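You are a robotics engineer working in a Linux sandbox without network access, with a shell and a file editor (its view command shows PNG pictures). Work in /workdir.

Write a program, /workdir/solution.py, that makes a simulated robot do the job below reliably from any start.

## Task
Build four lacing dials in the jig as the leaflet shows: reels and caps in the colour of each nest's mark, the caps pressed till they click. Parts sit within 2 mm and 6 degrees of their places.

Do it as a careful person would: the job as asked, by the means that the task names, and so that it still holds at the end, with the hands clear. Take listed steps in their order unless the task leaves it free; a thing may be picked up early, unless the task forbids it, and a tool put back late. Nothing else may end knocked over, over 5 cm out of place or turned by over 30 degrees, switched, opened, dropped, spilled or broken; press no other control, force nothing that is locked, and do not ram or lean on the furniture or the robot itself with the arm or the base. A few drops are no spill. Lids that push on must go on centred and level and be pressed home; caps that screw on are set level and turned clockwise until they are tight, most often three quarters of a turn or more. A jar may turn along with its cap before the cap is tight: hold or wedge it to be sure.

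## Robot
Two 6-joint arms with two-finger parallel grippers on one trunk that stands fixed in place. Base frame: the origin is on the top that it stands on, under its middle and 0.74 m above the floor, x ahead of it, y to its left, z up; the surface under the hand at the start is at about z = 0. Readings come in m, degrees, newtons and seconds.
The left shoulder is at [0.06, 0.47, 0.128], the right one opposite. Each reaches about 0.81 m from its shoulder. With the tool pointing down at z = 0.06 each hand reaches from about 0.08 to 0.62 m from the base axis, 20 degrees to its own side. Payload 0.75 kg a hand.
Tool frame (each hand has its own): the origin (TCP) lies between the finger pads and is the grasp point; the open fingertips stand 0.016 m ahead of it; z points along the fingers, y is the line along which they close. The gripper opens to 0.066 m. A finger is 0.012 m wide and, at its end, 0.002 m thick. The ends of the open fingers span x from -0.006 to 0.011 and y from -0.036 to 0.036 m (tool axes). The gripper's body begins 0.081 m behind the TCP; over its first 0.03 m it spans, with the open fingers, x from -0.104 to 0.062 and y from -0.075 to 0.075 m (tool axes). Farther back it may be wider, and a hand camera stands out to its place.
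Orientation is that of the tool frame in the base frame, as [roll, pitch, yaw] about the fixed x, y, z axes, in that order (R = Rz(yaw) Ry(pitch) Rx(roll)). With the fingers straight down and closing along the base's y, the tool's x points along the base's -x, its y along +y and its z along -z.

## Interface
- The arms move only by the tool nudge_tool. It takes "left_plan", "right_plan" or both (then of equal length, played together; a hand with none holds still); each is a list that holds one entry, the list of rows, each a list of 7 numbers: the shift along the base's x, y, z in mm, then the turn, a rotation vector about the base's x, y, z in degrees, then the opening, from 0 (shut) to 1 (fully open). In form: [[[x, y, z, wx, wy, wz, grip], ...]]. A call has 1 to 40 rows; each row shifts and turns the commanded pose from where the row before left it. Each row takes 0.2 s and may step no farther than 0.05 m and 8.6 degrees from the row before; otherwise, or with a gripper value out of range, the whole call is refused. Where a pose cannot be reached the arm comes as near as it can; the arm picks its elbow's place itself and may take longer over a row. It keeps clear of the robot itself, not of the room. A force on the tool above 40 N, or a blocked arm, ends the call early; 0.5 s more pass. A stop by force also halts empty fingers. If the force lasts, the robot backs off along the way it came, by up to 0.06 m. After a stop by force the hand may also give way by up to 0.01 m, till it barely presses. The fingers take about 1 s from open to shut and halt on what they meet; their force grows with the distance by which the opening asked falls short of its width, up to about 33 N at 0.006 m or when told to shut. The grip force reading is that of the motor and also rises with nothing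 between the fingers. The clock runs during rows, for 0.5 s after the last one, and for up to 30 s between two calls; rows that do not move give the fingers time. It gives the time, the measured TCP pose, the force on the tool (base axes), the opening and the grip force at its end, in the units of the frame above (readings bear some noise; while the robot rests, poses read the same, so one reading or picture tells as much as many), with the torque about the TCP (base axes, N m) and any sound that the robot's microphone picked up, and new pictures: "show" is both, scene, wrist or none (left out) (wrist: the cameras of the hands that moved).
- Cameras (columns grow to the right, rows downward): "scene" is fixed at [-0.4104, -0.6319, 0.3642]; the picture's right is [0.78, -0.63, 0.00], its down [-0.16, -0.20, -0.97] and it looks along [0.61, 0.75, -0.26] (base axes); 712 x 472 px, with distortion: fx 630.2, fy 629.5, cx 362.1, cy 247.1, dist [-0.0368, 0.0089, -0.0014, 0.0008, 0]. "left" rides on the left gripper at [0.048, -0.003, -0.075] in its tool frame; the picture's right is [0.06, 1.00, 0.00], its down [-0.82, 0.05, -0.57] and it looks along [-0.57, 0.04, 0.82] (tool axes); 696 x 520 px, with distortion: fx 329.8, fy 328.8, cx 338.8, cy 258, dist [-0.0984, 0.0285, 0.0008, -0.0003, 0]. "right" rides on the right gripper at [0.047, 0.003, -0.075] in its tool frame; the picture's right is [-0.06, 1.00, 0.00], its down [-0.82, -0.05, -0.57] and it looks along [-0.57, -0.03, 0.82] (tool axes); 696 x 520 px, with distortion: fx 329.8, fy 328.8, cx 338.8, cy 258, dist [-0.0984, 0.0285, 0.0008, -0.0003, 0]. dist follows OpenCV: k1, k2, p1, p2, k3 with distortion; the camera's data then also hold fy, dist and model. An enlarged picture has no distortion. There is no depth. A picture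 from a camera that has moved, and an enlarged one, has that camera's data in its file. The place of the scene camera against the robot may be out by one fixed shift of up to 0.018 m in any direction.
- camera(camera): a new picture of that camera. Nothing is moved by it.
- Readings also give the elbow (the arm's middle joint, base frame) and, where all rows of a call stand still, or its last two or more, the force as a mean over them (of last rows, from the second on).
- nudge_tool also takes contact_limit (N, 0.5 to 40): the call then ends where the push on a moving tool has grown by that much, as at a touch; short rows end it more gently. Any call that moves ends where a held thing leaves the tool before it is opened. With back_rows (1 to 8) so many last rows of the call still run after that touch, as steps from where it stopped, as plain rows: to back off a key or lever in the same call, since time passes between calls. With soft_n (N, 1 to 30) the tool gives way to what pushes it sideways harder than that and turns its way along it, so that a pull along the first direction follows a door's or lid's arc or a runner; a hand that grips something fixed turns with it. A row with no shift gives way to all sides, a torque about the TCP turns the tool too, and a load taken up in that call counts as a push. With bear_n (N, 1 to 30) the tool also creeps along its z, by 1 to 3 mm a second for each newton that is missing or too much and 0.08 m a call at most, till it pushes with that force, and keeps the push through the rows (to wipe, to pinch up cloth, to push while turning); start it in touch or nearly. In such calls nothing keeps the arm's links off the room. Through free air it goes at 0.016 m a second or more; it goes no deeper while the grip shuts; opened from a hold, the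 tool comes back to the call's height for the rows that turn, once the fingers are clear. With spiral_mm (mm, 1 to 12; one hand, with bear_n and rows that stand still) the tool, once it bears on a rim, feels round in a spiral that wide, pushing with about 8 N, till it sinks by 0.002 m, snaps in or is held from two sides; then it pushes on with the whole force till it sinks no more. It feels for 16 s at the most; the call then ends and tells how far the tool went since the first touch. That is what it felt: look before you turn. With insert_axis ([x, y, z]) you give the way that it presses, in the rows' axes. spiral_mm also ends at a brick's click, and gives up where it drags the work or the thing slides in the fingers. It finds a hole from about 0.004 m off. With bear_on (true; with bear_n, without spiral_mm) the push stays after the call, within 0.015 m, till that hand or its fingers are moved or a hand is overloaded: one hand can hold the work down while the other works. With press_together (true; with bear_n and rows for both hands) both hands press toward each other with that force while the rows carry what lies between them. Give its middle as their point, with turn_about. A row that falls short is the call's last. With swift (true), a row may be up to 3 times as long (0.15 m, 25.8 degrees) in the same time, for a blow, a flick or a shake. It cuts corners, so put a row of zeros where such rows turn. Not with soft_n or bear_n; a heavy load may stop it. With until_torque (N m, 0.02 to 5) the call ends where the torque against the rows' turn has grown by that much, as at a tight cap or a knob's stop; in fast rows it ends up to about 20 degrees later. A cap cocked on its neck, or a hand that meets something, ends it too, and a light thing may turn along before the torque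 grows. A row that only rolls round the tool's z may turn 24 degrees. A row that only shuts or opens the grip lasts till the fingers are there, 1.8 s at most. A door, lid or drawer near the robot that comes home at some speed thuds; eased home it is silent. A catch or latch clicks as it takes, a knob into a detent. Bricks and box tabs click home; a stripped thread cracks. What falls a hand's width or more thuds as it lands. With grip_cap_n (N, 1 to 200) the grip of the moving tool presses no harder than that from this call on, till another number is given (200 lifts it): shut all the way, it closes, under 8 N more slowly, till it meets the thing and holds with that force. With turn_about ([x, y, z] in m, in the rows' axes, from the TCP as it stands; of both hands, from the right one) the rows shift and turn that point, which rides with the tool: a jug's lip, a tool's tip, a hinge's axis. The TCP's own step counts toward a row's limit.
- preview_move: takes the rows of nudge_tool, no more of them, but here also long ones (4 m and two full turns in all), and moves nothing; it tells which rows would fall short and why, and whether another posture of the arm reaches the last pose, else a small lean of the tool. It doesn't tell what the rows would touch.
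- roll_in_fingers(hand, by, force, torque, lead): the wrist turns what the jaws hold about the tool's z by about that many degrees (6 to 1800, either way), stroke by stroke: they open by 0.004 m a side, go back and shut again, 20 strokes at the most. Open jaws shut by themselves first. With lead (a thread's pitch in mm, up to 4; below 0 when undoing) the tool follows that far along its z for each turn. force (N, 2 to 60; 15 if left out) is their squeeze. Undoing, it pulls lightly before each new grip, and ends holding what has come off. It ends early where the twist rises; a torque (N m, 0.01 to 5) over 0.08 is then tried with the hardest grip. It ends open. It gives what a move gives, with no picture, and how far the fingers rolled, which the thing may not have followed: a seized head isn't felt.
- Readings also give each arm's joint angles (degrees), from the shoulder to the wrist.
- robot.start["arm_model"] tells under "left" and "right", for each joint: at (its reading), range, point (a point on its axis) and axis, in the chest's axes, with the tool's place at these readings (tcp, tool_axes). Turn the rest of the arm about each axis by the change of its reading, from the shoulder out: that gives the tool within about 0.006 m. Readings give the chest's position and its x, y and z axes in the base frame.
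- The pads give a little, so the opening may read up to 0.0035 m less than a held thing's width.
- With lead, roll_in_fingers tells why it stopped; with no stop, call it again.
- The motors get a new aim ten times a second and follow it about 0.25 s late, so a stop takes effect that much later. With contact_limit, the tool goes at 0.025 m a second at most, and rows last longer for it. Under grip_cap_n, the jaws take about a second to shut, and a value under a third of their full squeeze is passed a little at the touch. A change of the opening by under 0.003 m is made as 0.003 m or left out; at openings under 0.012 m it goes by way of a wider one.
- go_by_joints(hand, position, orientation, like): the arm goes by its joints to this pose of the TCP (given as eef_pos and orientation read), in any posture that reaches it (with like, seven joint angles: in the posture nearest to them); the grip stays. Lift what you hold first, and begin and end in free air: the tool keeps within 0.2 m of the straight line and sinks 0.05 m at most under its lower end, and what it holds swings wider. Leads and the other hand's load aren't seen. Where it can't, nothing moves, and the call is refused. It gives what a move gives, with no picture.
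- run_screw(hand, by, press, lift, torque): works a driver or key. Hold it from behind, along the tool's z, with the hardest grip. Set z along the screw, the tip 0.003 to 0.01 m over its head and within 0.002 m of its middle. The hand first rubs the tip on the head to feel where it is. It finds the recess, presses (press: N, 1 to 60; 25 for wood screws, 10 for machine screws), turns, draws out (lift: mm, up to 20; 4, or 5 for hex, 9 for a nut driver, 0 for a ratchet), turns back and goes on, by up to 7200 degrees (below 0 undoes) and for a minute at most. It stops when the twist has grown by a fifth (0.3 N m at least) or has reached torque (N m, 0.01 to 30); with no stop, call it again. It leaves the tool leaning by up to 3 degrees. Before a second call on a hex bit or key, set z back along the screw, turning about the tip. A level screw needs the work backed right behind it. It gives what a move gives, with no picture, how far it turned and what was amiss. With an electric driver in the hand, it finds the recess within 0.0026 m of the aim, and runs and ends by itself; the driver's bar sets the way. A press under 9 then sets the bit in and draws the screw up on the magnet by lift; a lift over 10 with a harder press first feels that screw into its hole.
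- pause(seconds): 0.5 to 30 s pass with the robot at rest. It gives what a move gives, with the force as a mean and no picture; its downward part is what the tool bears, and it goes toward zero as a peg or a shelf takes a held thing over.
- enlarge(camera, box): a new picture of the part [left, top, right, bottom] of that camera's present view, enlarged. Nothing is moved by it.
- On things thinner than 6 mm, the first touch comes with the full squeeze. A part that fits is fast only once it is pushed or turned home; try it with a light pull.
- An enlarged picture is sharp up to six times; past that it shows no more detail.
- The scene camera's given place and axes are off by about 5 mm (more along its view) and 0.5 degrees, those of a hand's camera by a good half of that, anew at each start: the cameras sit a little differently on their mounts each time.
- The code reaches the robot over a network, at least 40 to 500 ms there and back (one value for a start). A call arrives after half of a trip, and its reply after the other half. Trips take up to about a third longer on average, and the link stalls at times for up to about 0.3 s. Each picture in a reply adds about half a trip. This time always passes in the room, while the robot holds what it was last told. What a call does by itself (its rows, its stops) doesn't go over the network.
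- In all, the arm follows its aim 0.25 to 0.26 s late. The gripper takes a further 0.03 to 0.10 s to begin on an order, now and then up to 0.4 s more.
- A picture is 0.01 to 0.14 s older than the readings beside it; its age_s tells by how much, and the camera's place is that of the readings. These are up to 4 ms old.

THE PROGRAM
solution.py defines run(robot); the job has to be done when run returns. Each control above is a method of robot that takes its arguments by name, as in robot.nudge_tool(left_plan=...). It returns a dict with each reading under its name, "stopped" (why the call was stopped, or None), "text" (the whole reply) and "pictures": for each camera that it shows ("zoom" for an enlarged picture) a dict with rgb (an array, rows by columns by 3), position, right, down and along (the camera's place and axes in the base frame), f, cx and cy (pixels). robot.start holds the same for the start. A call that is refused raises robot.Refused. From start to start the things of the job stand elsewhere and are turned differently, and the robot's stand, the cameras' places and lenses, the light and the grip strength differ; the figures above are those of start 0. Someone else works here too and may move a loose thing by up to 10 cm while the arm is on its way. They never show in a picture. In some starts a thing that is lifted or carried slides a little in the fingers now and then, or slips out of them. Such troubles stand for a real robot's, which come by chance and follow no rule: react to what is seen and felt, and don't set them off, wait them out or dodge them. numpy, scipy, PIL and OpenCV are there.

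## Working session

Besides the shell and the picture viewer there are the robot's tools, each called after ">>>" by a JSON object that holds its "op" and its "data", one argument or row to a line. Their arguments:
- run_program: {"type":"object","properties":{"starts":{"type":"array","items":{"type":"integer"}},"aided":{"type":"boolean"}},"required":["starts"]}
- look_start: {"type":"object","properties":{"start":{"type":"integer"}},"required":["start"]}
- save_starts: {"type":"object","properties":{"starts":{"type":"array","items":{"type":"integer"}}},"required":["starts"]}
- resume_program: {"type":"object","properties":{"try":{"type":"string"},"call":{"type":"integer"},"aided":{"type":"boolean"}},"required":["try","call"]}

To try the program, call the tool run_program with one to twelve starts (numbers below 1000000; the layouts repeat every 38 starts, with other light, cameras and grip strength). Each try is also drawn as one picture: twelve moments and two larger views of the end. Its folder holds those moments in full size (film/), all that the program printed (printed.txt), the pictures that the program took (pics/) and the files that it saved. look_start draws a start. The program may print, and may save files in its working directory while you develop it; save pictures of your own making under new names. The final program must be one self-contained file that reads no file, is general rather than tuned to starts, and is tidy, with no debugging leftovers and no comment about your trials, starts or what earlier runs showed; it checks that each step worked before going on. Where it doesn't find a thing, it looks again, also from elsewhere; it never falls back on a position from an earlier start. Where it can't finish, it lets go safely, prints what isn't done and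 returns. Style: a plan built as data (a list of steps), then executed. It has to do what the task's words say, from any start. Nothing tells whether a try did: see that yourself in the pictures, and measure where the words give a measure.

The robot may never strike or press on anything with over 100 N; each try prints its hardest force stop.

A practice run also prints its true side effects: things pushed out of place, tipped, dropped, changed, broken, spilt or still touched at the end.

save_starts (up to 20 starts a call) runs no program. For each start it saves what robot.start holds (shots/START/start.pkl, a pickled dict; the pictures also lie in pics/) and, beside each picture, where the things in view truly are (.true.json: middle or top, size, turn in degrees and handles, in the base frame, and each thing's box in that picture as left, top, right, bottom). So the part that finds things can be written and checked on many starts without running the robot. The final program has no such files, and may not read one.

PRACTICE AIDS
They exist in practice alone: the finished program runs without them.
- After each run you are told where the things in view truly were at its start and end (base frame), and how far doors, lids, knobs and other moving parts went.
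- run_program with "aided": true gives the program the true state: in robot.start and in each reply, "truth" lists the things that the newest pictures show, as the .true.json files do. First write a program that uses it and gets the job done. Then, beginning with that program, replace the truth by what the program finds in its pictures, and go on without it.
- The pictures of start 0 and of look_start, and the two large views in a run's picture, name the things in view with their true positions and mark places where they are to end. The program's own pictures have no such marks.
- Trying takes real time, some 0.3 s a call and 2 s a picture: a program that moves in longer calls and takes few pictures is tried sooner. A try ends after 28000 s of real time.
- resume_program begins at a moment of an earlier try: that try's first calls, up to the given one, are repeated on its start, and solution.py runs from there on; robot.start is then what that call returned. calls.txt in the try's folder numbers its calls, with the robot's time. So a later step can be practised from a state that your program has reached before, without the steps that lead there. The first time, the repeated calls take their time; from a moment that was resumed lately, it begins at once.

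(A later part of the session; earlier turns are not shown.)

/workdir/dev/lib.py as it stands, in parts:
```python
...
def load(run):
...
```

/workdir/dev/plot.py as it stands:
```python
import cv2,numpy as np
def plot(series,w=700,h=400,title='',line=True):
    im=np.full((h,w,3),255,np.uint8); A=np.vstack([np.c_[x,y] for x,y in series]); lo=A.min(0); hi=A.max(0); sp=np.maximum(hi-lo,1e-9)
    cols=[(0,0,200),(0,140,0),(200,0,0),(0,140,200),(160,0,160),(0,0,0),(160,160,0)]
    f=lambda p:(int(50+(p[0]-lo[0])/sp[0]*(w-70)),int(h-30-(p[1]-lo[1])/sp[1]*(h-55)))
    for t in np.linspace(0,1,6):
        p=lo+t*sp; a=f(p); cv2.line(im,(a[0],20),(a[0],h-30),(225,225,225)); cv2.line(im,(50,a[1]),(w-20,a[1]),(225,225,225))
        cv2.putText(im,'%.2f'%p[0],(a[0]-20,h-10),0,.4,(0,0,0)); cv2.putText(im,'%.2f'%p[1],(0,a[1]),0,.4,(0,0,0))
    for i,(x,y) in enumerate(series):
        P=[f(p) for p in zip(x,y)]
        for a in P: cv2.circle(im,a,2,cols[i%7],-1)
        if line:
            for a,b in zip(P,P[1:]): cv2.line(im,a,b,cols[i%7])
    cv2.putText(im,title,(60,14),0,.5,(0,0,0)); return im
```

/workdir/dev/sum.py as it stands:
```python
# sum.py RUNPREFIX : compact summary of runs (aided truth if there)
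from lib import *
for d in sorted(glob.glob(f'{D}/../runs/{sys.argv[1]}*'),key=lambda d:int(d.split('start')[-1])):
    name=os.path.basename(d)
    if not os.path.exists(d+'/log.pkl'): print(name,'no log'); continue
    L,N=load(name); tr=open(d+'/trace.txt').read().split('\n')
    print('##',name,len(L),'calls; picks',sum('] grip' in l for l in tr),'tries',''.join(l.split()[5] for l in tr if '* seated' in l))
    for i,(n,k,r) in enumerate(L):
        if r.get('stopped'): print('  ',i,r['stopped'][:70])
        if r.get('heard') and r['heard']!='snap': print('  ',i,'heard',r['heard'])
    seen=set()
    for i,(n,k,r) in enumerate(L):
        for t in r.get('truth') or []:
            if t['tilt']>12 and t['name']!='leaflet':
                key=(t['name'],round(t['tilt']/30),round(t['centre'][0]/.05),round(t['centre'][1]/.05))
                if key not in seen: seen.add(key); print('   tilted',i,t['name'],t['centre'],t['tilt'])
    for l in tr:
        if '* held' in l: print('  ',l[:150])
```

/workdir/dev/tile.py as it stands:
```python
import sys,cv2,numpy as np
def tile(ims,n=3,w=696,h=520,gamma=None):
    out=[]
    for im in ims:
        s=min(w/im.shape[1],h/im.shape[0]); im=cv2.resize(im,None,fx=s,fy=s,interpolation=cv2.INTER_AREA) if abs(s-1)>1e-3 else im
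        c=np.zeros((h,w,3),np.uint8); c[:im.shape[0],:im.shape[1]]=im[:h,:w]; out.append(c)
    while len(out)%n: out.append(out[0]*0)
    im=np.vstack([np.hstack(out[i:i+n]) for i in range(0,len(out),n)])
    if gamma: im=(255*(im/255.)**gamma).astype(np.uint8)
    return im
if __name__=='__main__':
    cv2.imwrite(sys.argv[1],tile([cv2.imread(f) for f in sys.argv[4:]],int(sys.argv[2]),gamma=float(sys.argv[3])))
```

>>> {"op": "run_program", "data": {
  "starts": [1,2,3,4,5,6,7,8],
  "aided": true
}}

```text
start 1: the program ran to its end; ended at 902 s after 625 calls; force stops 0; side effects: none; picture: runs/021_start1/film.png
truly, at the start (base frame, m): dial housing middle [0.161, 0.24, 0.01], turned 86.0 degrees; blue lace reel middle [0.132, 0.316, 0.008], turned -79.0 degrees; ratchet ring middle [0.207, -0.142, 0.004], turned 131.0 degrees; dial housing middle [0.141, 0.004, 0.01], turned 1.0 degrees; blue lace reel middle [0.17, 0.092, 0.008], turned 81.0 degrees; dial housing middle [0.364, 0.303, 0.01], turned -26.0 degrees; red lace reel middle [0.433, 0.193, 0.008], turned 124.0 degrees; ratchet ring middle [0.535, -0.262, 0.004], turned -92.0 degrees; dial housing middle [0.241, 0.101, 0.01], turned -38.0 degrees; red lace reel middle [0.504, 0.43, 0.008], turned -40.0 degrees; ratchet ring middle [0.327, -0.349, 0.004], turned -60.0 degrees; blue dial cap middle [0.257, -0.287, 0.006], turned 109.0 degrees; blue dial cap middle [0.08, -0.043, 0.006], turned -117.0 degrees; red dial cap middle [0.507, -0.152, 0.006], turned -2.0 degrees; red dial cap middle [0.232, -0.069, 0.006], turned -144.0 degrees; leaflet middle [0.591, 0.111, 0.133], turned -98.0 degrees
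truly, at the end (base frame, m): dial housing middle [0.327, 0.084, 0.023], turned 91.0 degrees; dial housing middle [0.327, -0.049, 0.023], turned -90.0 degrees; ratchet ring middle [0.328, -0.048, 0.029], turned -50.0 degrees; dial housing middle [0.327, 0.149, 0.023], turned -89.0 degrees; red lace reel middle [0.327, -0.049, 0.024], turned 145.0 degrees; dial housing middle [0.327, 0.017, 0.023], turned -89.0 degrees; red lace reel middle [0.327, 0.018, 0.024], turned -45.0 degrees; ratchet ring middle [0.327, 0.018, 0.028], turned -76.0 degrees; blue dial cap middle [0.327, 0.149, 0.031], turned 154.0 degrees; blue dial cap middle [0.327, 0.084, 0.031], turned -84.0 degrees; red dial cap middle [0.327, -0.049, 0.031], turned 45.0 degrees; red dial cap middle [0.327, 0.017, 0.031], turned -174.0 degrees
[491] the right hand was stopped
Four dials are built and their caps have snapped home.
[625] calls 626 pics 121 cpu 26 t [901.9]

start 2: the program ran to its end; ended at 1363 s after 1047 calls; force stops 1, the hardest at 41 N; side effects: dial cap0 is still touched; picture: runs/021_start2/film.png
truly, at the start (base frame, m): dial housing middle [0.234, 0.465, 0.01], turned -5.0 degrees; blue lace reel middle [0.315, 0.303, 0.008], turned -76.0 degrees; ratchet ring middle [0.29, -0.444, 0.004], turned 51.0 degrees; dial housing middle [0.466, 0.212, 0.01], turned 8.0 degrees; blue lace reel middle [0.405, 0.386, 0.008], turned -98.0 degrees; ratchet ring middle [0.246, 0.082, 0.004], turned 3.0 degrees; dial housing middle [0.354, 0.174, 0.01], turned 71.0 degrees; red lace reel middle [0.147, 0.236, 0.008], turned -94.0 degrees; ratchet ring middle [0.169, -0.379, 0.004], turned 80.0 degrees; dial housing middle [0.521, 0.308, 0.01], turned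 -70.0 degrees; ratchet ring middle [0.401, -0.225, 0.004], turned -120.0 degrees; blue dial cap middle [0.215, -0.299, 0.006], turned -108.0 degrees; blue dial cap middle [0.253, -0.072, 0.006], turned 118.0 degrees; red dial cap middle [0.317, -0.335, 0.006], turned 40.0 degrees; red dial cap middle [0.307, -0.215, 0.006], turned -101.0 degrees; leaflet middle [0.575, -0.05, 0.133], turned -86.0 degrees
truly, at the end (base frame, m): dial housing middle [0.327, 0.1, 0.023], turned -91.0 degrees; ratchet ring middle [0.327, -0.033, 0.028], turned 50.0 degrees; dial housing middle [0.328, -0.099, 0.023], turned -90.0 degrees; dial housing middle [0.326, -0.033, 0.023], turned 91.0 degrees; red lace reel middle [0.326, -0.034, 0.024], turned -37.0 degrees; ratchet ring middle [0.329, -0.099, 0.029], turned -156.0 degrees; dial housing middle [0.325, 0.028, 0.026], turned -84.0 degrees; ratchet ring middle [0.326, 0.029, 0.03], turned 171.0 degrees; blue dial cap middle [0.264, -0.432, 0.19], turned -144.0 degrees; blue dial cap middle [0.327, 0.1, 0.031], turned 102.0 degrees; red dial cap middle [0.317, -0.335, 0.006], turned 40.0 degrees; red dial cap middle [0.307, -0.215, 0.006], turned -101.0 degrees
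[319] the reel sits askew in the fingers
[605] the jig does not show
[696] the cap has slipped
[745] no blue cap is in sight
[795] no blue cap is in sight
[845] no blue cap is in sight
[895] no blue cap is in sight
[945] no blue cap is in sight
[995] no blue cap is in sight
[1045] no blue cap is in sight
Stopped: no blue cap is in sight. Not done: fit a cap in nest 2 from the left; fit a cap in nest 3 from the left; fit a cap in nest 4 from the left; take the hands away
[1047] calls 1048 pics 228 cpu 41 t [1363.0]

start 3: the program ran to its end; ended at 775 s after 632 calls; force stops 0; side effects: none; picture: runs/021_start3/film.png
truly, at the start (base frame, m): dial housing middle [0.113, 0.242, 0.01], turned 61.0 degrees; blue lace reel middle [0.21, 0.032, 0.008], turned -59.0 degrees; ratchet ring middle [0.034, -0.318, 0.004], turned 53.0 degrees; dial housing middle [0.298, 0.15, 0.01], turned 77.0 degrees; blue lace reel middle [0.255, -0.058, 0.008], turned -57.0 degrees; ratchet ring middle [0.21, -0.204, 0.004], turned -119.0 degrees; dial housing middle [0.41, 0.328, 0.01], turned 10.0 degrees; red lace reel middle [0.49, 0.271, 0.008], turned -179.0 degrees; ratchet ring middle [0.386, -0.226, 0.004], turned 109.0 degrees; dial housing middle [0.386, -0.069, 0.01], turned 102.0 degrees; red lace reel middle [0.096, 0.165, 0.008], turned -73.0 degrees; ratchet ring middle [0.211, -0.466, 0.004], turned 108.0 degrees; blue dial cap middle [0.29, -0.29, 0.006], turned 43.0 degrees; blue dial cap middle [0.109, -0.191, 0.006], turned -25.0 degrees; red dial cap middle [0.271, -0.366, 0.006], turned 47.0 degrees; red dial cap middle [0.475, -0.455, 0.006], turned 9.0 degrees
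truly, at the end (base frame, m): dial housing middle [0.328, -0.132, 0.023], turned -91.0 degrees; ratchet ring middle [0.128, -0.287, 0.004], turned -3.0 degrees; dial housing middle [0.327, -0.198, 0.023], turned 90.0 degrees; dial housing middle [0.327, 0.0, 0.023], turned 92.0 degrees; red lace reel middle [0.328, -0.132, 0.024], turned 132.0 degrees; ratchet ring middle [0.328, -0.067, 0.028], turned 107.0 degrees; dial housing middle [0.328, -0.067, 0.023], turned 89.0 degrees; red lace reel middle [0.328, -0.199, 0.024], turned -116.0 degrees; ratchet ring middle [0.328, -0.132, 0.028], turned 135.0 degrees; blue dial cap middle [0.327, 0.0, 0.031], turned 28.0 degrees; blue dial cap middle [0.109, -0.191, 0.006], turned -25.0 degrees; red dial cap middle [0.271, -0.366, 0.006], turned 47.0 degrees; red dial cap middle [0.475, -0.455, 0.006], turned 9.0 degrees; leaflet middle [0.58, -0.132, 0.133], turned -93.0 degrees
[268] the housing is not where it was
[467] the jig does not show
[500] the ratchet ring does not sit in its place
[505] the hand was stopped
[508] the right hand found no way
[509] the right hand found no way
[521] the right hand found no way
[608] the ratchet ring would not go in
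[629] the fingers missed the ratchet ring
Stopped: the fingers missed the ratchet ring. Not done: fit a ratchet ring in nest 3 from the left; fit a ratchet ring in nest 4 from the left; fit a cap in nest 2 from the left; fit a cap in nest 3 from the left; fit a cap in nest 4 from the left; take the hands away
[632] calls 633 pics 116 cpu 32 t [775.4]

start 4: the program ran to its end; ended at 504 s after 324 calls; force stops 0; side effects: dial cup2 is still touched; picture: runs/021_start4/film.png
truly, at the start (base frame, m): dial housing middle [0.26, 0.176, 0.01], turned 74.0 degrees; blue lace reel middle [0.343, 0.206, 0.008], turned 110.0 degrees; ratchet ring middle [0.26, -0.05, 0.004], turned -164.0 degrees; dial housing middle [0.393, 0.174, 0.01], turned -176.0 degrees; ratchet ring middle [0.317, -0.306, 0.004], turned -61.0 degrees; dial housing middle [0.336, 0.439, 0.01], turned 52.0 degrees; red lace reel middle [0.454, 0.364, 0.008], turned -34.0 degrees; ratchet ring middle [0.453, -0.343, 0.004], turned 26.0 degrees; dial housing middle [0.459, 0.439, 0.01], turned -162.0 degrees; red lace reel middle [0.277, 0.342, 0.008], turned 46.0 degrees; ratchet ring middle [0.208, -0.325, 0.004], turned -14.0 degrees; blue dial cap middle [0.182, -0.066, 0.006], turned -62.0 degrees; blue dial cap middle [0.282, -0.115, 0.006], turned -53.0 degrees; red dial cap middle [0.17, -0.169, 0.006], turned -120.0 degrees; red dial cap middle [0.345, -0.383, 0.006], turned -152.0 degrees; leaflet middle [0.598, -0.05, 0.133], turned -77.0 degrees
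truly, at the end (base frame, m): dial housing middle [0.26, 0.176, 0.01], turned 74.0 degrees; blue lace reel middle [0.343, 0.206, 0.008], turned 110.0 degrees; ratchet ring middle [0.26, -0.05, 0.004], turned -164.0 degrees; dial housing middle [0.393, 0.174, 0.01], turned -176.0 degrees; blue lace reel middle [0.278, 0.429, 0.172], turned -14.0 degrees; ratchet ring middle [0.317, -0.306, 0.004], turned -61.0 degrees; dial housing middle [0.279, 0.429, 0.171], turned 88.0 degrees; red lace reel middle [0.454, 0.364, 0.008], turned -34.0 degrees; ratchet ring middle [0.453, -0.343, 0.004], turned 26.0 degrees; dial housing middle [0.459, 0.439, 0.01], turned -162.0 degrees; red lace reel middle [0.277, 0.342, 0.008], turned 46.0 degrees; ratchet ring middle [0.208, -0.325, 0.004], turned -14.0 degrees; blue dial cap middle [0.182, -0.066, 0.006], turned -62.0 degrees; blue dial cap middle [0.282, -0.115, 0.006], turned -53.0 degrees; red dial cap middle [0.17, -0.169, 0.006], turned -120.0 degrees; red dial cap middle [0.345, -0.383, 0.006], turned -152.0 degrees
[98] the reel is not where it was
[137] the reel does not sit in its place
[146] the reel is not where it was
[164] the reel is not where it was
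[204] the reel is not where it was
[243] the reel is not where it was
[283] the reel is not where it was
[322] the reel is not where it was
Stopped: the reel is not where it was. Not done: fit a reel in nest 1 from the left; fit a ratchet ring in nest 1 from the left; fit a cap in nest 1 from the left; fit a housing in nest 2 from the left; fit a housing in nest 3 from the left; fit a housing in nest 4 from the left; fit a reel in nest 2 from the left; fit a reel in nest 3 from the left; fit a reel in nest 4 from the left; fit a ratchet ring in nest 2 from the left; fit a ratchet ring in nest 3 from the left; fit a ratchet ring in nest 4 from the left; fit a cap in nest 2 from the left; fit a cap in nest 3 from the left; fit a cap in nest 4 from the left; take the hands away
[324] calls 325 pics 99 cpu 27 t [504.2]

start 5: the program ran to its end; ended at 916 s after 725 calls; force stops 0; side effects: dial cup1 is still touched; picture: runs/021_start5/film.png
truly, at the start (base frame, m): dial housing middle [0.183, -0.083, 0.01], turned 140.0 degrees; blue lace reel middle [0.272, 0.115, 0.008], turned -13.0 degrees; ratchet ring middle [0.119, -0.217, 0.004], turned 172.0 degrees; dial housing middle [0.337, 0.322, 0.01], turned -167.0 degrees; blue lace reel middle [0.27, -0.034, 0.008], turned -97.0 degrees; ratchet ring middle [0.456, -0.591, 0.004], turned 65.0 degrees; dial housing middle [0.128, 0.211, 0.01], turned 52.0 degrees; red lace reel middle [0.248, 0.059, 0.008], turned 70.0 degrees; ratchet ring middle [0.187, -0.419, 0.004], turned 39.0 degrees; dial housing middle [0.146, 0.33, 0.01], turned 58.0 degrees; red lace reel middle [0.36, 0.198, 0.008], turned 54.0 degrees; ratchet ring middle [0.207, -0.162, 0.004], turned 106.0 degrees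; blue dial cap middle [0.29, -0.373, 0.006], turned -147.0 degrees; blue dial cap middle [0.406, -0.386, 0.006], turned -68.0 degrees; red dial cap middle [0.385, -0.14, 0.006], turned -140.0 degrees; red dial cap middle [0.395, -0.469, 0.006], turned -70.0 degrees
truly, at the end (base frame, m): dial housing middle [0.183, -0.083, 0.01], turned 140.0 degrees; blue lace reel middle [0.267, 0.429, 0.182], turned 18.0 degrees; ratchet ring middle [0.119, -0.217, 0.004], turned 172.0 degrees; dial housing middle [0.267, 0.428, 0.181], turned -90.0 degrees; blue lace reel middle [0.124, -0.291, 0.008], turned -83.0 degrees; ratchet ring middle [0.456, -0.591, 0.004], turned 65.0 degrees; dial housing middle [0.128, 0.211, 0.01], turned 52.0 degrees; red lace reel middle [0.248, 0.059, 0.008], turned 70.0 degrees; ratchet ring middle [0.187, -0.419, 0.004], turned 39.0 degrees; dial housing middle [0.146, 0.33, 0.01], turned 58.0 degrees; red lace reel middle [0.36, 0.198, 0.008], turned 54.0 degrees; ratchet ring middle [0.207, -0.162, 0.004], turned 106.0 degrees; blue dial cap middle [0.29, -0.373, 0.006], turned -147.0 degrees; blue dial cap middle [0.406, -0.386, 0.006], turned -68.0 degrees; red dial cap middle [0.385, -0.14, 0.006], turned -140.0 degrees; red dial cap middle [0.395, -0.469, 0.006], turned -70.0 degrees
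[119] the reel does not sit in its place
[197] the reel does not sit in its place
[281] the reel does not sit in its place
[363] the reel does not sit in its place
[458] the reel does not sit in its place
[544] the reel does not sit in its place
[628] the reel does not sit in its place
[714] the reel does not sit in its place
Stopped: the reel does not sit in its place. Not done: fit a reel in nest 1 from the left; fit a ratchet ring in nest 1 from the left; fit a cap in nest 1 from the left; fit a housing in nest 2 from the left; fit a housing in nest 3 from the left; fit a housing in nest 4 from the left; fit a reel in nest 2 from the left; fit a reel in nest 3 from the left; fit a reel in nest 4 from the left; fit a ratchet ring in nest 2 from the left; fit a ratchet ring in nest 3 from the left; fit a ratchet ring in nest 4 from the left; fit a cap in nest 2 from the left; fit a cap in nest 3 from the left; fit a cap in nest 4 from the left; take the hands away
[725] calls 726 pics 133 cpu 18 t [915.4]

start 6: the program ran to its end; ended at 681 s after 466 calls; force stops 1, the hardest at 40 N; side effects: none; picture: runs/021_start6/film.png
truly, at the start (base frame, m): dial housing middle [0.417, -0.105, 0.01], turned 4.0 degrees; blue lace reel middle [0.389, 0.035, 0.008], turned -82.0 degrees; ratchet ring middle [0.153, 0.078, 0.004], turned -12.0 degrees; dial housing middle [0.381, 0.521, 0.01], turned -5.0 degrees; blue lace reel middle [0.295, 0.244, 0.008], turned -32.0 degrees; ratchet ring middle [0.13, -0.14, 0.004], turned -63.0 degrees; dial housing middle [0.339, -0.184, 0.01], turned 94.0 degrees; red lace reel middle [0.118, 0.235, 0.008], turned 53.0 degrees; ratchet ring middle [0.448, -0.33, 0.004], turned 167.0 degrees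; dial housing middle [0.181, 0.217, 0.01], turned -79.0 degrees; red lace reel middle [0.284, 0.486, 0.008], turned -144.0 degrees; ratchet ring middle [0.399, -0.206, 0.004], turned -148.0 degrees; blue dial cap middle [0.498, -0.472, 0.006], turned 102.0 degrees; blue dial cap middle [0.36, -0.344, 0.006], turned -147.0 degrees; red dial cap middle [0.186, -0.038, 0.006], turned 125.0 degrees; red dial cap middle [0.383, -0.452, 0.006], turned -48.0 degrees
truly, at the end (base frame, m): dial housing middle [0.417, -0.105, 0.01], turned 4.0 degrees; blue lace reel middle [0.389, 0.035, 0.008], turned -82.0 degrees; ratchet ring middle [0.145, 0.286, 0.015], turned 8.0 degrees; dial housing middle [0.145, 0.285, 0.01], turned -88.0 degrees; blue lace reel middle [0.146, 0.285, 0.011], turned -18.0 degrees; ratchet ring middle [0.335, 0.095, 0.022], turned 30.0 degrees; dial housing middle [0.339, -0.184, 0.01], turned 94.0 degrees; red lace reel middle [0.118, 0.235, 0.008], turned 53.0 degrees; ratchet ring middle [0.333, 0.113, 0.02], turned -38.0 degrees; dial housing middle [0.181, 0.217, 0.01], turned -79.0 degrees; red lace reel middle [0.284, 0.486, 0.008], turned -144.0 degrees; ratchet ring middle [0.305, 0.097, 0.02], turned -175.0 degrees; blue dial cap middle [0.498, -0.472, 0.006], turned 102.0 degrees; blue dial cap middle [0.36, -0.344, 0.006], turned -147.0 degrees; red dial cap middle [0.186, -0.038, 0.006], turned 125.0 degrees; red dial cap middle [0.383, -0.452, 0.006], turned -48.0 degrees
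[76] the housing is not where it was
[151] the left hand was stopped
[244] the ratchet ring would not go in
[270] the ratchet ring sits askew in the fingers
[282] the ratchet ring is not where it was
[307] the hand was stopped
[332] the ratchet ring does not sit in its place
[424] the ratchet ring does not sit in its place
[463] the ratchet ring does not sit in its place
Stopped: the ratchet ring does not sit in its place. Not done: fit a ratchet ring in nest 1 from the left; fit a cap in nest 1 from the left; fit a housing in nest 2 from the left; fit a housing in nest 3 from the left; fit a housing in nest 4 from the left; fit a reel in nest 2 from the left; fit a reel in nest 3 from the left; fit a reel in nest 4 from the left; fit a ratchet ring in nest 2 from the left; fit a ratchet ring in nest 3 from the left; fit a ratchet ring in nest 4 from the left; fit a cap in nest 2 from the left; fit a cap in nest 3 from the left; fit a cap in nest 4 from the left; take the hands away
[466] calls 467 pics 85 cpu 27 t [681.0]

start 7: the program ran to its end; ended at 996 s after 737 calls; force stops 0; side effects: none; picture: runs/021_start7/film.png
truly, at the start (base frame, m): dial housing middle [0.118, 0.242, 0.01], turned -179.0 degrees; blue lace reel middle [0.408, 0.074, 0.008], turned -172.0 degrees; ratchet ring middle [0.189, 0.187, 0.004], turned -43.0 degrees; dial housing middle [0.262, 0.484, 0.01], turned -86.0 degrees; blue lace reel middle [0.331, 0.367, 0.008], turned 96.0 degrees; ratchet ring middle [0.229, -0.351, 0.004], turned 173.0 degrees; dial housing middle [0.523, 0.357, 0.01], turned -94.0 degrees; red lace reel middle [0.322, 0.274, 0.008], turned -149.0 degrees; ratchet ring middle [0.14, -0.114, 0.004], turned 174.0 degrees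; dial housing middle [0.468, 0.541, 0.01], turned -154.0 degrees; red lace reel middle [0.409, 0.363, 0.008], turned 123.0 degrees; ratchet ring middle [0.336, -0.076, 0.004], turned -142.0 degrees; blue dial cap middle [0.171, -0.355, 0.006], turned 0.0 degrees; blue dial cap middle [0.45, 0.007, 0.006], turned 109.0 degrees; red dial cap middle [0.185, -0.018, 0.006], turned -69.0 degrees; red dial cap middle [0.476, -0.316, 0.006], turned 84.0 degrees
truly, at the end (base frame, m): dial housing middle [0.327, 0.001, 0.023], turned -91.0 degrees; dial housing middle [0.327, 0.133, 0.023], turned -88.0 degrees; dial housing middle [0.327, 0.066, 0.023], turned -90.0 degrees; dial housing middle [0.327, 0.2, 0.023], turned -90.0 degrees; blue dial cap middle [0.327, 0.133, 0.031], turned -14.0 degrees; blue dial cap middle [0.327, 0.2, 0.031], turned 61.0 degrees; red dial cap middle [0.327, 0.066, 0.031], turned -69.0 degrees; red dial cap middle [0.327, 0.001, 0.031], turned 68.0 degrees
[243] the housing sits askew in the fingers
[262] the jig does not show
Four dials are built and their caps have snapped home.
[737] calls 738 pics 137 cpu 31 t [996.3]

start 8: the program ran to its end; ended at 786 s after 630 calls; force stops 1, the hardest at 47 N; side effects: none; picture: runs/021_start8/film.png
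truly, at the start (base frame, m): dial housing middle [0.191, -0.009, 0.01], turned 68.0 degrees; blue lace reel middle [0.392, 0.066, 0.008], turned -170.0 degrees; ratchet ring middle [0.424, -0.044, 0.004], turned -44.0 degrees; dial housing middle [0.388, 0.209, 0.01], turned 57.0 degrees; blue lace reel middle [0.343, 0.097, 0.008], turned -162.0 degrees; ratchet ring middle [0.439, -0.357, 0.004], turned 51.0 degrees; red lace reel middle [0.251, 0.173, 0.008], turned 174.0 degrees; ratchet ring middle [0.15, -0.308, 0.004], turned 173.0 degrees; dial housing middle [0.088, 0.172, 0.01], turned 178.0 degrees; red lace reel middle [0.401, 0.266, 0.008], turned 102.0 degrees; ratchet ring middle [0.213, -0.162, 0.004], turned -148.0 degrees; blue dial cap middle [0.466, -0.465, 0.006], turned 128.0 degrees; blue dial cap middle [0.288, -0.373, 0.006], turned -77.0 degrees; red dial cap middle [0.243, -0.226, 0.006], turned 44.0 degrees; red dial cap middle [0.222, -0.469, 0.006], turned 126.0 degrees; leaflet middle [0.605, -0.004, 0.133], turned -96.0 degrees
truly, at the end (base frame, m): dial housing middle [0.326, -0.067, 0.023], turned 89.0 degrees; blue lace reel middle [0.326, -0.068, 0.024], turned 146.0 degrees; ratchet ring middle [0.326, -0.068, 0.028], turned -103.0 degrees; dial housing middle [0.327, -0.133, 0.023], turned 90.0 degrees; dial housing middle [0.327, 0.0, 0.023], turned 90.0 degrees; red lace reel middle [0.328, -0.199, 0.024], turned -162.0 degrees; dial housing middle [0.328, -0.199, 0.023], turned 90.0 degrees; blue dial cap middle [0.326, -0.067, 0.031], turned 127.0 degrees; blue dial cap middle [0.327, 0.0, 0.031], turned -93.0 degrees; red dial cap middle [0.327, -0.133, 0.031], turned 14.0 degrees; red dial cap middle [0.328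, -0.199, 0.031], turned 156.0 degrees
[425] the reel sits askew in the fingers
Four dials are built and their caps have snapped home.
[630] calls 631 pics 125 cpu 27 t [786.3]
```

```bash
cd /workdir/dev && python3 sum.py 021
```

```text
## 021_start1 626 calls; picks 24 tries 1121112111122111
   491 stopped in row 14 (right hand): the held thing left the tool; the comm
   tilted 163 ratchet ring [0.328, 0.148, 0.033] 15
   tilted 491 ratchet ring [0.266, -0.098, 0.004] 180
   tilted 506 ratchet ring [0.328, -0.047, 0.04] 179
   [295] * held housing [  3.69   0.05  22.89] [-0.89  0.36 -3.10] [ 0.83  1.38  0.67] 0.86 79
   [607] * held cap [  3.62   0.33  22.31] [ 0.28  0.24 -3.09] [ 4.46 -0.23 -0.00] 0.92 83
## 021_start2 1048 calls; picks 23 tries 11111111111122121
   667 stopped in row 6 (right hand): the force on the tool passed its limit 
   680 heard pop
   687 heard pop
   tilted 532 ratchet ring [0.33, -0.099, 0.033] 22
   [319] * held reel [ 4.52 -0.02 30.17] [-0.27 -0.00 -0.22] [-0.68 -0.77 -0.00] 0.4 23
   [413] * held ratchet ring [ 5.54 -0.02 19.12] [-1.07 -1.90  0.22] [ 0.27  0.37 -0.00] 0.82 66
## 021_start3 633 calls; picks 22 tries 211111111111
   tilted 492 ratchet ring [0.331, -0.131, 0.033] 15
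   tilted 493 ratchet ring [0.331, -0.13, 0.033] 19
   [192] * held housing [ 3.47 -0.17 20.89] [ 0.12 -0.17  2.29] [ 0.06 -0.55  0.78] 0.72 66
   [371] * held reel [  2.89   0.22  24.26] [-0.86 -0.24  1.82] [ 0.42 -0.25  0.00] 0.9 44
   [433] * held ratchet ring [  6.19   0.28  17.42] [-0.98  0.28  1.84] [ 0.13 -0.43  0.00] 0.81 65
## 021_start4 325 calls; picks 3 tries 11
## 021_start5 726 calls; picks 30 tries 11111111111211111111111
## 021_start6 467 calls; picks 15 tries 1111111
   151 stopped in row 19 (left hand): the held thing left the tool; the comma
   307 stopped in row 2 (left hand): the force on the tool passed its limit a
   tilted 450 ratchet ring [0.309, 0.089, 0.023] 33
   tilted 453 ratchet ring [0.334, 0.088, 0.024] 14
   tilted 454 ratchet ring [0.331, 0.093, 0.024] 17
   [185] * held ratchet ring [ 3.03 -0.09 18.20] [-0.60  0.23 -0.14] [-0.39 -0.37  0.00] 0.59 46
   [270] * held ratchet ring [ 4.71 -2.18 19.63] [-0.92 -1.99 -0.04] [ 0.05 -0.06 -0.00] 0.05 4
   [385] * held ratchet ring [  3.94   0.06  20.19] [-0.07  0.21 -0.62] [-0.56 -0.32  0.00] 0.58 45
   [405] * held ratchet ring [  4.57   0.08  19.49] [ 0.04  0.04 -0.47] [-0.27 -0.23  0.00] 0.54 42
   [452] * held ratchet ring [ 3.63 -0.04 17.36] [ 0.87 -0.53  1.68] [-0.59 -1.56 -0.00] 0.48 37
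## 021_start7 738 calls; picks 25 tries 11211210111242111
   tilted 138 ratchet ring [0.331, 0.199, 0.033] 15
   tilted 139 ratchet ring [0.328, 0.199, 0.036] 19
   tilted 491 ratchet ring [0.33, 0.132, 0.032] 13
   tilted 494 ratchet ring [0.327, 0.132, 0.036] 17
   tilted 725 ratchet ring [0.328, 0.002, 0.03] 14
   [225] * held housing [  3.43   0.03  19.89] [-0.30  0.04  0.71] [ 0.37 -0.31 -5.34] 0.51 44
   [243] * held housing [ 5.31 -0.41 20.86] [-1.80 -0.71 -0.95] [-1.39  0.66 -1.51] 0.39 37
   [320] * held housing [ 5.41 -0.17 19.27] [ 0.45  0.28  2.22] [ 0.47 -1.02 -0.11] 0.69 63
   [338] * held housing [  5.23   0.20  21.08] [-0.12 -0.43 -1.81] [-0.89 -0.50 -2.02] 0.62 57
## 021_start8 631 calls; picks 24 tries 21111121111211111
   234 stopped in row 3 (right hand): the force on the tool passed its limit 
   tilted 528 ratchet ring [0.329, -0.198, 0.032] 13
   tilted 529 ratchet ring [0.329, -0.198, 0.031] 18
   [425] * held reel [ 5.41 -0.26 29.17] [-0.27 -0.09  0.26] [-0.29 -0.37 -0.00] 0.43 23
   [443] * held reel [  3.74   0.07  23.75] [-0.59 -0.26  1.95] [-0.23  0.21  0.00] 0.82 41
```

```bash
cd /workdir && tr(){ awk -F'[][]' -v a=$2 -v b=$3 '$2>=a && $2<=b' runs/$1/trace.txt | cut -c1-${4:-170}; }; tr 021_start4 110 138; echo; tr 021_start5 92 120
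```

```text
[110]   settle [-0.75  0.25  1.54] [-0.52 -0.16  0.08] [-0.10  0.51 -0.53 -0.03 -0.07 -0.19]
[111] set down [-0.36  0.40  0.19]
[113] == 0 blue reel left [ 129  290] -30 0 direct [ 321  151] 0 0.0
[116] standing reel [ 129.90  291.25    0.00] [130.16 291.07  -1.25] 0.87 66
[117]   settle [ 0.49  1.74  1.64] [ 0.04 -0.07 -0.19] [-0.00  0.75 -0.45  0.13 -0.50 -0.01]
[118]   settle [-0.69  0.32  0.25] [-0.01 -0.08 -0.04] [-0.12  0.84 -0.50  0.18 -0.52 -0.13]
[119]   settle [-0.33 -0.25  0.26] [-0.01 -0.09 -0.03] [-0.22  0.87 -0.49  0.23 -0.54 -0.27]
[120] grip 11.5 27.1 [-0.93  0.94 -1.09]
[123] jig [ 0.04 -0.05 -0.17] 0.2593955096039575 125 0.73
[124] held reel [  2.56   0.42  24.44] [-0.11  0.53  0.67] [ 0.20 -0.21 -0.00] 1.0 46
[125]   settle [ 0.33  0.19 -3.79] [-0.02  0.33  0.30] [-0.04  0.25 -0.79  0.12  0.08 -0.15]
[126]   settle [ 0.61 -1.49 -1.14] [ 0.09  0.04 -0.11] [-0.09  0.04 -0.59  0.14  0.04 -0.15]
[127]   settle [-0.02 -0.01 -1.54] [ 0.11  0.03  0.20] [-0.10 -0.06 -0.61  0.16  0.10 -0.27]
[128]   settle [-0.36 -0.26 -1.33] [-0.02  0.14 -0.31] [-0.10 -0.14 -0.63  0.10  0.17 -0.09]
[129]   settle [ 0.76  0.32 -1.16] [ 0.32 -0.15  0.00] [-0.13 -0.25 -0.57  0.28  0.15 -0.20]
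[130]   try reel [ 0.76  0.32  1.04] [-0.48 -0.34 -3.41]
[132]   in reel [ 0.42 -0.12  0.84] [-0.5, 1.8, 1.0]
[136] jig [-0.28  0.14 -0.09] 0.22754857628515487 190 0.86
[137] * seated reel l 1 [ 1.94  1.17  0.67] [-0.61  0.55  0.00] 0.14 8 [([326, 149, 62], -14.0, 3, [0.053, 0.071])]
[137] * the reel does not sit in its place

[92]   settle [ 1.24 -2.93 -1.94] [-0.41 -0.50  0.10] [-0.28  1.06 -1.49 -0.15  0.38  0.09]
[93]   settle [ 1.55  0.23 -1.81] [-0.01  0.01  0.31] [-0.20  0.94 -1.45 -0.15  0.46  0.02]
[94]   try housing [ 1.55  0.23  0.39] [ 0.95  0.10 -2.92]
[94]   in housing [ 0.95  0.10 -0.92] [0.5, -2.2, 13.2]
[98] jig [-0.21  0.17 -0.64] 0.572942605423549 149 0.89
[99] * seated hous l 1 [ 0.92  0.45 -0.61] [ 0.91 -1.27  3.21] 0.63 78 [([328, -1, 23], -92.0, 0, [0.013, 0.033])]
[99] == 0 blue reel left [ 275  117] -30 0 direct [ 332    1] 0 3.0
[102] standing reel [ 275.22  117.23    0.00] [275.64 116.93  -1.81] 0.78 59
[103]   settle [ 0.46 -0.96  2.37] [-0.50 -0.00  0.06] [ 0.10  0.69 -1.18 -0.40  0.41  0.22]
[104]   settle [ 1.04  0.41  1.28] [ 0.16 -0.04  0.14] [ 0.15  0.70 -1.06 -0.33  0.21  0.16]
[105]   settle [-0.30 -1.07  0.45] [-0.15  0.03 -0.17] [ 0.12  0.70 -1.00 -0.40  0.21  0.24]
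[106] grip 11.2 32.8 [-1.19 -1.29 -0.15]
[109] jig [-0.39  0.07 -0.19] 0.5701977312548198 147 0.91
[110] held reel [  3.65   0.25  24.97] [-0.39  0.44  1.07] [ 0.29  0.26  0.00] 0.74 37
[111]   settle [ 0.50 -0.92 -2.67] [-0.19 -0.20  0.19] [-0.05  0.58 -1.66 -0.07  0.74 -0.07]
[112]   settle [ 0.06 -0.53  0.23] [ 0.01 -0.10  0.10] [-0.08  0.55 -1.57 -0.02  0.71 -0.16]
[113]   try reel [ 0.06 -0.53  2.43] [-1.01  1.12 -7.46]
[114]   in reel [-0.93  0.93  1.83] [-0.6, -0.5, 2.0]
[118] jig [ 0.05  0.02 -0.28] 0.428987643947082 179 0.97
[119] * seated reel l 1 [-1.19  0.02 -0.75] [-0.03  1.68  0.00] 0.08 5 [([327, 1, 54], 18.0, 0, [0.046, 0.063])]
[119] * the reel does not sit in its place
[119] == 0 blue reel right [274 -31] 0 0 direct [ 332    1] 0 5.8
```

```bash
cd /workdir/dev && cat > tr.py <<'E'
# tr.py RUN a b word : truth of things near the hand, and readings, per call
from lib import *
L,N=load(sys.argv[1]); a,b=int(sys.argv[2]),int(sys.argv[3]); h=sys.argv[4]
for i in range(a,b+1):
    n,k,r=L[i]
    if n!='nudge_tool': continue
    p=np.array(r[h+'_eef_pos'])*1000
    print(i,p,round(r[h+'_grip_width']*1000,1),r[h+'_ft_force'],r.get('heard',''),[(t['name'].split()[-1][:4],*np.int32(np.round(np.array(t['centre'])*1000)).tolist(),t['tilt']) for t in r.get('truth') or [] if np.hypot(*(np.array(t['centre'][:2])*1000-p[:2]))<45])
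E
python3 tr.py 021_start4 122 136 left; python3 tr.py 021_start5 105 118 left
```

```text
122 [ 328.00  144.50   62.80] 11.5 [-0.2, -0.6, 2.0]  [('reel', 327, 152, 46, 1), ('hous', 327, 150, 23, 0)]
125 [ 327.80  142.70   56.30] 11.5 [0.0, -0.1, 2.3]  [('reel', 327, 150, 40, 1), ('hous', 327, 150, 23, 0)]
126 [ 327.90  140.90   59.00] 11.5 [-0.2, 0.3, -2.3]  [('reel', 327, 149, 42, 1), ('hous', 327, 150, 23, 0)]
127 [ 327.30  142.40   58.60] 11.5 [3.5, -4.1, -0.8]  [('reel', 326, 150, 42, 1), ('hous', 327, 150, 23, 0)]
128 [ 327.00  142.20   58.80] 11.5 [2.2, -2.6, -1.7]  [('reel', 326, 149, 42, 1), ('hous', 327, 150, 23, 0)]
129 [ 328.00  142.60   59.00] 11.5 [0.8, -0.8, -3.4]  [('reel', 327, 150, 42, 0), ('hous', 327, 150, 23, 0)]
130 [ 326.70  142.20   54.60] 11.5 [0.8, -0.3, 1.6]  [('reel', 326, 150, 38, 1), ('hous', 327, 150, 23, 0)]
131 [ 327.30  141.80   44.70] 11.5 [-0.4, -0.4, 1.7]  [('reel', 327, 149, 28, 1), ('hous', 327, 150, 23, 0)]
132 [ 327.60  142.20   40.80] 11.5 [-0.5, 1.8, 1.0]  [('reel', 327, 150, 24, 0), ('hous', 326, 150, 23, 0)]
133 [ 327.40  142.20   41.00] 11.5 [-1.0, 2.2, -2.1]  [('reel', 327, 150, 24, 1), ('hous', 326, 150, 23, 0)]
134 [ 327.70  141.90   41.20] 17.6 [1.1, -0.8, -0.4]  [('reel', 326, 149, 26, 2), ('hous', 326, 149, 25, 3)]
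135 [ 327.80  141.70   77.30] 17.6 [-0.7, 0.6, -2.8]  [('reel', 326, 149, 62, 3), ('hous', 326, 149, 61, 4)]
105 [ 275.00  113.20   26.20] 26.9 [0.8, -0.6, 1.7]  [('reel', 272, 115, 8, 0)]
106 [ 274.20  113.00   25.60] 11.2 [0.2, 1.2, 4.7]  [('reel', 271, 114, 8, 0)]
108 [ 328.70    3.60   64.50] 11.2 [-3.7, 5.6, 0.0]  [('reel', 325, 3, 47, 1), ('hous', 328, -1, 23, 0)]
111 [332.20  -0.40  59.00] 11.2 [0.9, -0.6, 2.1]  [('reel', 328, -1, 41, 0), ('hous', 328, -1, 23, 0)]
112 [331.80  -0.10  61.90] 11.2 [-0.4, 1.6, -2.3]  [('reel', 328, -1, 44, 0), ('hous', 328, -1, 23, 0)]
113 [ 330.80    1.50   52.00] 11.2 [-2.9, 3.9, 0.5]  [('reel', 327, 0, 34, 0), ('hous', 327, 0, 23, 1)]
114 [ 330.90    1.30   43.30] 11.2 [-0.6, -0.5, 2.0]  [('reel', 327, 0, 26, 0), ('hous', 327, 0, 23, 0)]
115 [ 330.70    1.40   41.30] 11.2 [3.3, -6.5, 0.3]  [('reel', 327, 1, 24, 0), ('hous', 327, 0, 23, 0)]
116 [ 331.10    0.90   40.70] 17.6 [1.2, -2.1, 0.6]  [('reel', 328, 0, 24, 1), ('hous', 327, 0, 23, 1)]
117 [ 330.60    1.70   70.90] 17.6 [1.2, -0.8, -3.1]  [('reel', 327, 1, 54, 0), ('hous', 327, 1, 53, 0)]
```

```bash
cd /workdir && tr(){ awk -F'[][]' -v a=$2 -v b=$3 '$2>=a && $2<=b' runs/$1/trace.txt | cut -c1-${4:-170}; }; tr 021_start3 455 510 | grep -v settle; cd dev;  python3 tr.py 021_start3 484 505 right | cut -c1-170; cd ..; tr 021_start7 126 150 | grep -v settle; cd dev; python3 tr.py 021_start7 132 145 left| cut -c1-170
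```

```text
[455] set down [ 0.32 -0.29 -0.35]
[457] == 2 pale ratchet ring right [ 130 -290] 30 0 direct [ 330 -133] 0 0.0
[460] standing ratchet ring [ 129.51 -290.17    0.00] [ 129.75 -290.10   -0.32] 0.77 79
[464] grip 27.2 33.4 [-0.19  0.46 -0.74]
[467] * the jig does not show
[473] set down [ 0.83 -0.09 -0.38]
[475] == 2 pale ratchet ring right [ 130 -290] 30 0 direct [ 330 -133] 30 0.8
[478] standing ratchet ring [ 130.65 -290.00    0.00] [ 130.73 -289.93    0.02] 0.86 88
[484] grip 27.2 32.8 [ 0.13 -1.83 -0.52]
[487] jig [-0.38 -0.54  0.42] 0.41471459965777674 64 0.6
[488] held ratchet ring [  3.98   0.26  17.20] [-1.24 -0.43  1.47] [-0.22 -0.25  0.00] 0.87 67
[492]   try ratchet ring [ 0.52 -0.15  1.29] [ 2.30  1.68 -2.13]
[493]   try ratchet ring [ 0.52 -0.15  1.29] [ 2.10  2.18 -3.03]
[495]   in ratchet ring [ 2.53  2.64  2.26] [-0.4, -1.9, 21.7]
[499] jig [-0.07 -0.12  0.16] 0.4987429423647804 111 0.85
[500] * seated ratc r 1 [ 1.97  0.89  0.81] [ 0.49  2.60 -0.01] 0.2 20 [([329, -132, 33], 134.0, 23, [0.021, 0.044])]
[500] * the ratchet ring does not sit in its place
[500] * == 2 pale ratchet ring right [  37 -317] 30 -23 relay [ 130 -290] 30 41.0
[501] *   ! preview_move None ["right hand would fall short: row 19 (row 19: the arm would meet the robot's body; short by 0.01 m and 0.0 degrees; another posture of the 
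[504] standing ratchet ring [  37.26 -319.86    0.00] [  37.35 -319.88   -0.07] 0.93 101
[505] *   ! nudge_tool None ["right hand out of reach, approached as far as the arm can: row 6 (row 6: the arm would meet the robot's body; short by 0.005 m and 0.0 degre
[505] * the hand was stopped
[506] * == 2 pale ratchet ring right [  37 -319] 210 33 relay [ 130 -290] 150 54.3
[507] *   ! preview_move None ["right hand would fall short: row 20 (row 20: the arm would meet the robot's body; short by 0.033 m and 0.0 degrees; no clear posture reach
[508] *   ! preview_move None ["right hand would fall short: row 20 (row 20: the arm would meet the robot's body; short by 0.033 m and 0.0 degrees; no clear posture reach
[508] * the right hand found no way
[508] * == 2 pale ratchet ring right [  37 -319] 30 -23 relay [ 130 -290] 30 49.7
[509] *   ! preview_move None ["right hand would fall short: row 3 (row 3: the arm would meet the robot's body; short by 0.042 m and 0.0 degrees; no clear posture reaches
[509] * the right hand found no way
[509] * == 2 pale ratchet ring right [  37 -319] 225 54 relay [ 130 -290] 135 67.2
484 [ 131.20 -292.00   18.60] 27.2 [0.7, -1.1, 5.0]  [('ring', 129, -289, 4, 0)]
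486 [ 333.10 -135.50   50.70] 27.2 [0.3, 0.4, 3.7]  [('hous', 328, -133, 23, 0), ('reel', 328, -133, 23, 1), ('ring', 331, -134, 36, 1)]
489 [ 333.20 -133.80   50.10] 27.2 [2.0, 1.2, 7.5]  [('hous', 328, -132, 23, 0), ('reel', 328, -132, 23, 2), ('ring', 331, -132, 35, 1)]
490 [ 333.50 -133.50   50.60] 27.2 [-4.1, -4.6, 2.5]  [('hous', 328, -132, 23, 0), ('reel', 328, -132, 23, 1), ('ring', 331, -132, 36, 1)]
491 [ 332.00 -134.00   50.30] 27.2 [2.8, 3.1, 4.0]  [('hous', 327, -132, 23, 0), ('reel', 327, -132, 23, 3), ('ring', 329, -132, 35, 1)]
492 [ 333.70 -132.30   46.90] 27.2 [-0.7, -0.4, 14.4]  [('hous', 328, -132, 23, 1), ('reel', 328, -131, 23, 3), ('ring', 331, -131, 33, 15)]
493 [ 333.50 -131.80   46.00] 27.2 [-0.4, -0.6, 15.7]  [('hous', 327, -132, 23, 0), ('reel', 327, -132, 23, 2), ('ring', 331, -130, 33, 19)]
494 [ 333.50 -131.80   45.50] 27.2 [0.4, -0.4, 15.7]  [('hous', 328, -132, 23, 0), ('reel', 328, -132, 23, 1), ('ring', 331, -130, 32, 21)]
495 [ 333.90 -131.40   45.30] 27.2 [-0.4, -1.9, 21.7]  [('hous', 328, -132, 23, 0), ('reel', 328, -131, 23, 1), ('ring', 331, -130, 32, 22)]
496 [ 334.00 -131.20   45.70] 27.2 [-4.5, -7.3, 8.0]  [('hous', 328, -132, 23, 1), ('reel', 328, -131, 23, 1), ('ring', 331, -130, 33, 22)]
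497 [ 333.70 -131.80   41.80] 37.1 [-1.4, -2.9, 0.7]  [('hous', 327, -133, 23, 0), ('reel', 327, -132, 24, 0), ('ring', 329, -132, 33, 23)]
498 [ 334.00 -130.90   71.30] 37.1 [0.2, 0.5, -3.9]  [('hous', 327, -133, 23, 0), ('reel', 327, -132, 24, 0), ('ring', 329, -132, 33, 23)]
503 [  40.90 -312.90   72.30] 42.2 [-0.6, -0.1, 2.4]  [('ring', 34, -318, 4, 0)]
505 [  41.10 -317.60   37.40] 42.2 [-0.1, 0.4, 1.7]  [('ring', 34, -318, 4, 0)]
[129] grip 27.3 28.7 [ 0.40 -1.02  0.08]
[132] jig [-0.31  0.01  0.01] 0.5776537655155066 134 0.81
[133] held ratchet ring [  4.71   0.03  18.53] [-0.29  0.20  0.74] [-0.25 -0.60  0.00] 0.83 65
[137]   try ratchet ring [ 0.48  0.02  1.84] [ 1.96 -1.14 -0.84]
[138]   try ratchet ring [ 0.48  0.02  1.84] [ 2.89 -1.24 -1.54]
[140]   try ratchet ring [ 0.31 -0.34  1.80] [ 0.34  0.39 -3.26]
[142]   in ratchet ring [ 0.40 -0.49  0.44] [-0.1, -0.7, 8.2]
[146] jig [-0.11  0.49 -0.31] 0.23756660609915234 203 0.96
[147] * seated ratc l 2 [-0.15  0.23  0.05] [ 0.09  0.19 -0.00] 0.83 84 [([328, 200, 28], -15.0, 0, [0.024, 0.032])]
[147] * == 0 blue cap left [ 447   10] -45 23 relay [ 170  290] -120 42.6
[150] standing cap [ 445.91   10.44    0.00] [446.15  10.10  -0.73] 0.87 92
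134 [ 330.30  190.70   51.70] 27.3 [-0.5, -0.5, 2.7]  [('ring', 328, 200, 35, 1), ('reel', 327, 200, 24, 0), ('hous', 327, 200, 23, 0)]
135 [ 330.40  189.40   53.80] 27.3 [-2.6, 3.6, -1.5]  [('ring', 328, 199, 37, 1), ('reel', 327, 200, 24, 0), ('hous', 327, 200, 23, 0)]
136 [ 331.30  190.20   52.50] 27.3 [3.7, -3.6, 1.8]  [('ring', 329, 200, 36, 1), ('reel', 327, 200, 24, 1), ('hous', 327, 200, 23, 0)]
137 [ 332.60  189.20   49.90] 27.3 [-0.8, 0.0, 9.4]  [('ring', 330, 199, 34, 11), ('reel', 328, 199, 23, 1), ('hous', 327, 199, 23, 0)]
138 [ 333.40  189.00   49.30] 27.3 [0.2, 0.1, 13.1]  [('ring', 331, 199, 33, 15), ('reel', 328, 199, 23, 0), ('hous', 327, 199, 23, 0)]
139 [ 331.20  189.90   52.40] 27.3 [1.0, 0.1, -3.7]  [('ring', 328, 199, 36, 19), ('reel', 327, 200, 24, 0), ('hous', 327, 199, 23, 0)]
140 [ 331.10  190.50   47.40] 27.3 [0.6, -0.1, 11.9]  [('ring', 328, 200, 32, 18), ('reel', 327, 200, 24, 0), ('hous', 327, 199, 23, 0)]
141 [ 331.60  189.90   47.10] 27.3 [-1.0, -0.7, 16.4]  [('ring', 329, 200, 31, 18), ('reel', 327, 200, 24, 0), ('hous', 327, 199, 23, 0)]
142 [ 331.10  189.60   45.10] 27.3 [-0.1, -0.7, 8.2]  [('ring', 328, 199, 30, 11), ('reel', 328, 199, 23, 1), ('hous', 328, 199, 23, 1)]
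143 [ 330.60  190.00   43.90] 27.3 [0.0, 0.4, 0.9]  [('ring', 328, 200, 29, 6), ('reel', 328, 200, 24, 1), ('hous', 328, 199, 23, 1)]
144 [ 330.50  190.10   44.00] 36.0 [-0.7, -0.7, -1.0]  [('ring', 328, 200, 28, 0), ('reel', 328, 200, 24, 0), ('hous', 328, 199, 23, 0)]
145 [ 330.70  191.20   79.30] 36.0 [-0.5, -0.8, -4.0]  [('ring', 328, 200, 28, 0), ('reel', 328, 200, 24, 0), ('hous', 328, 199, 23, 0)]
```

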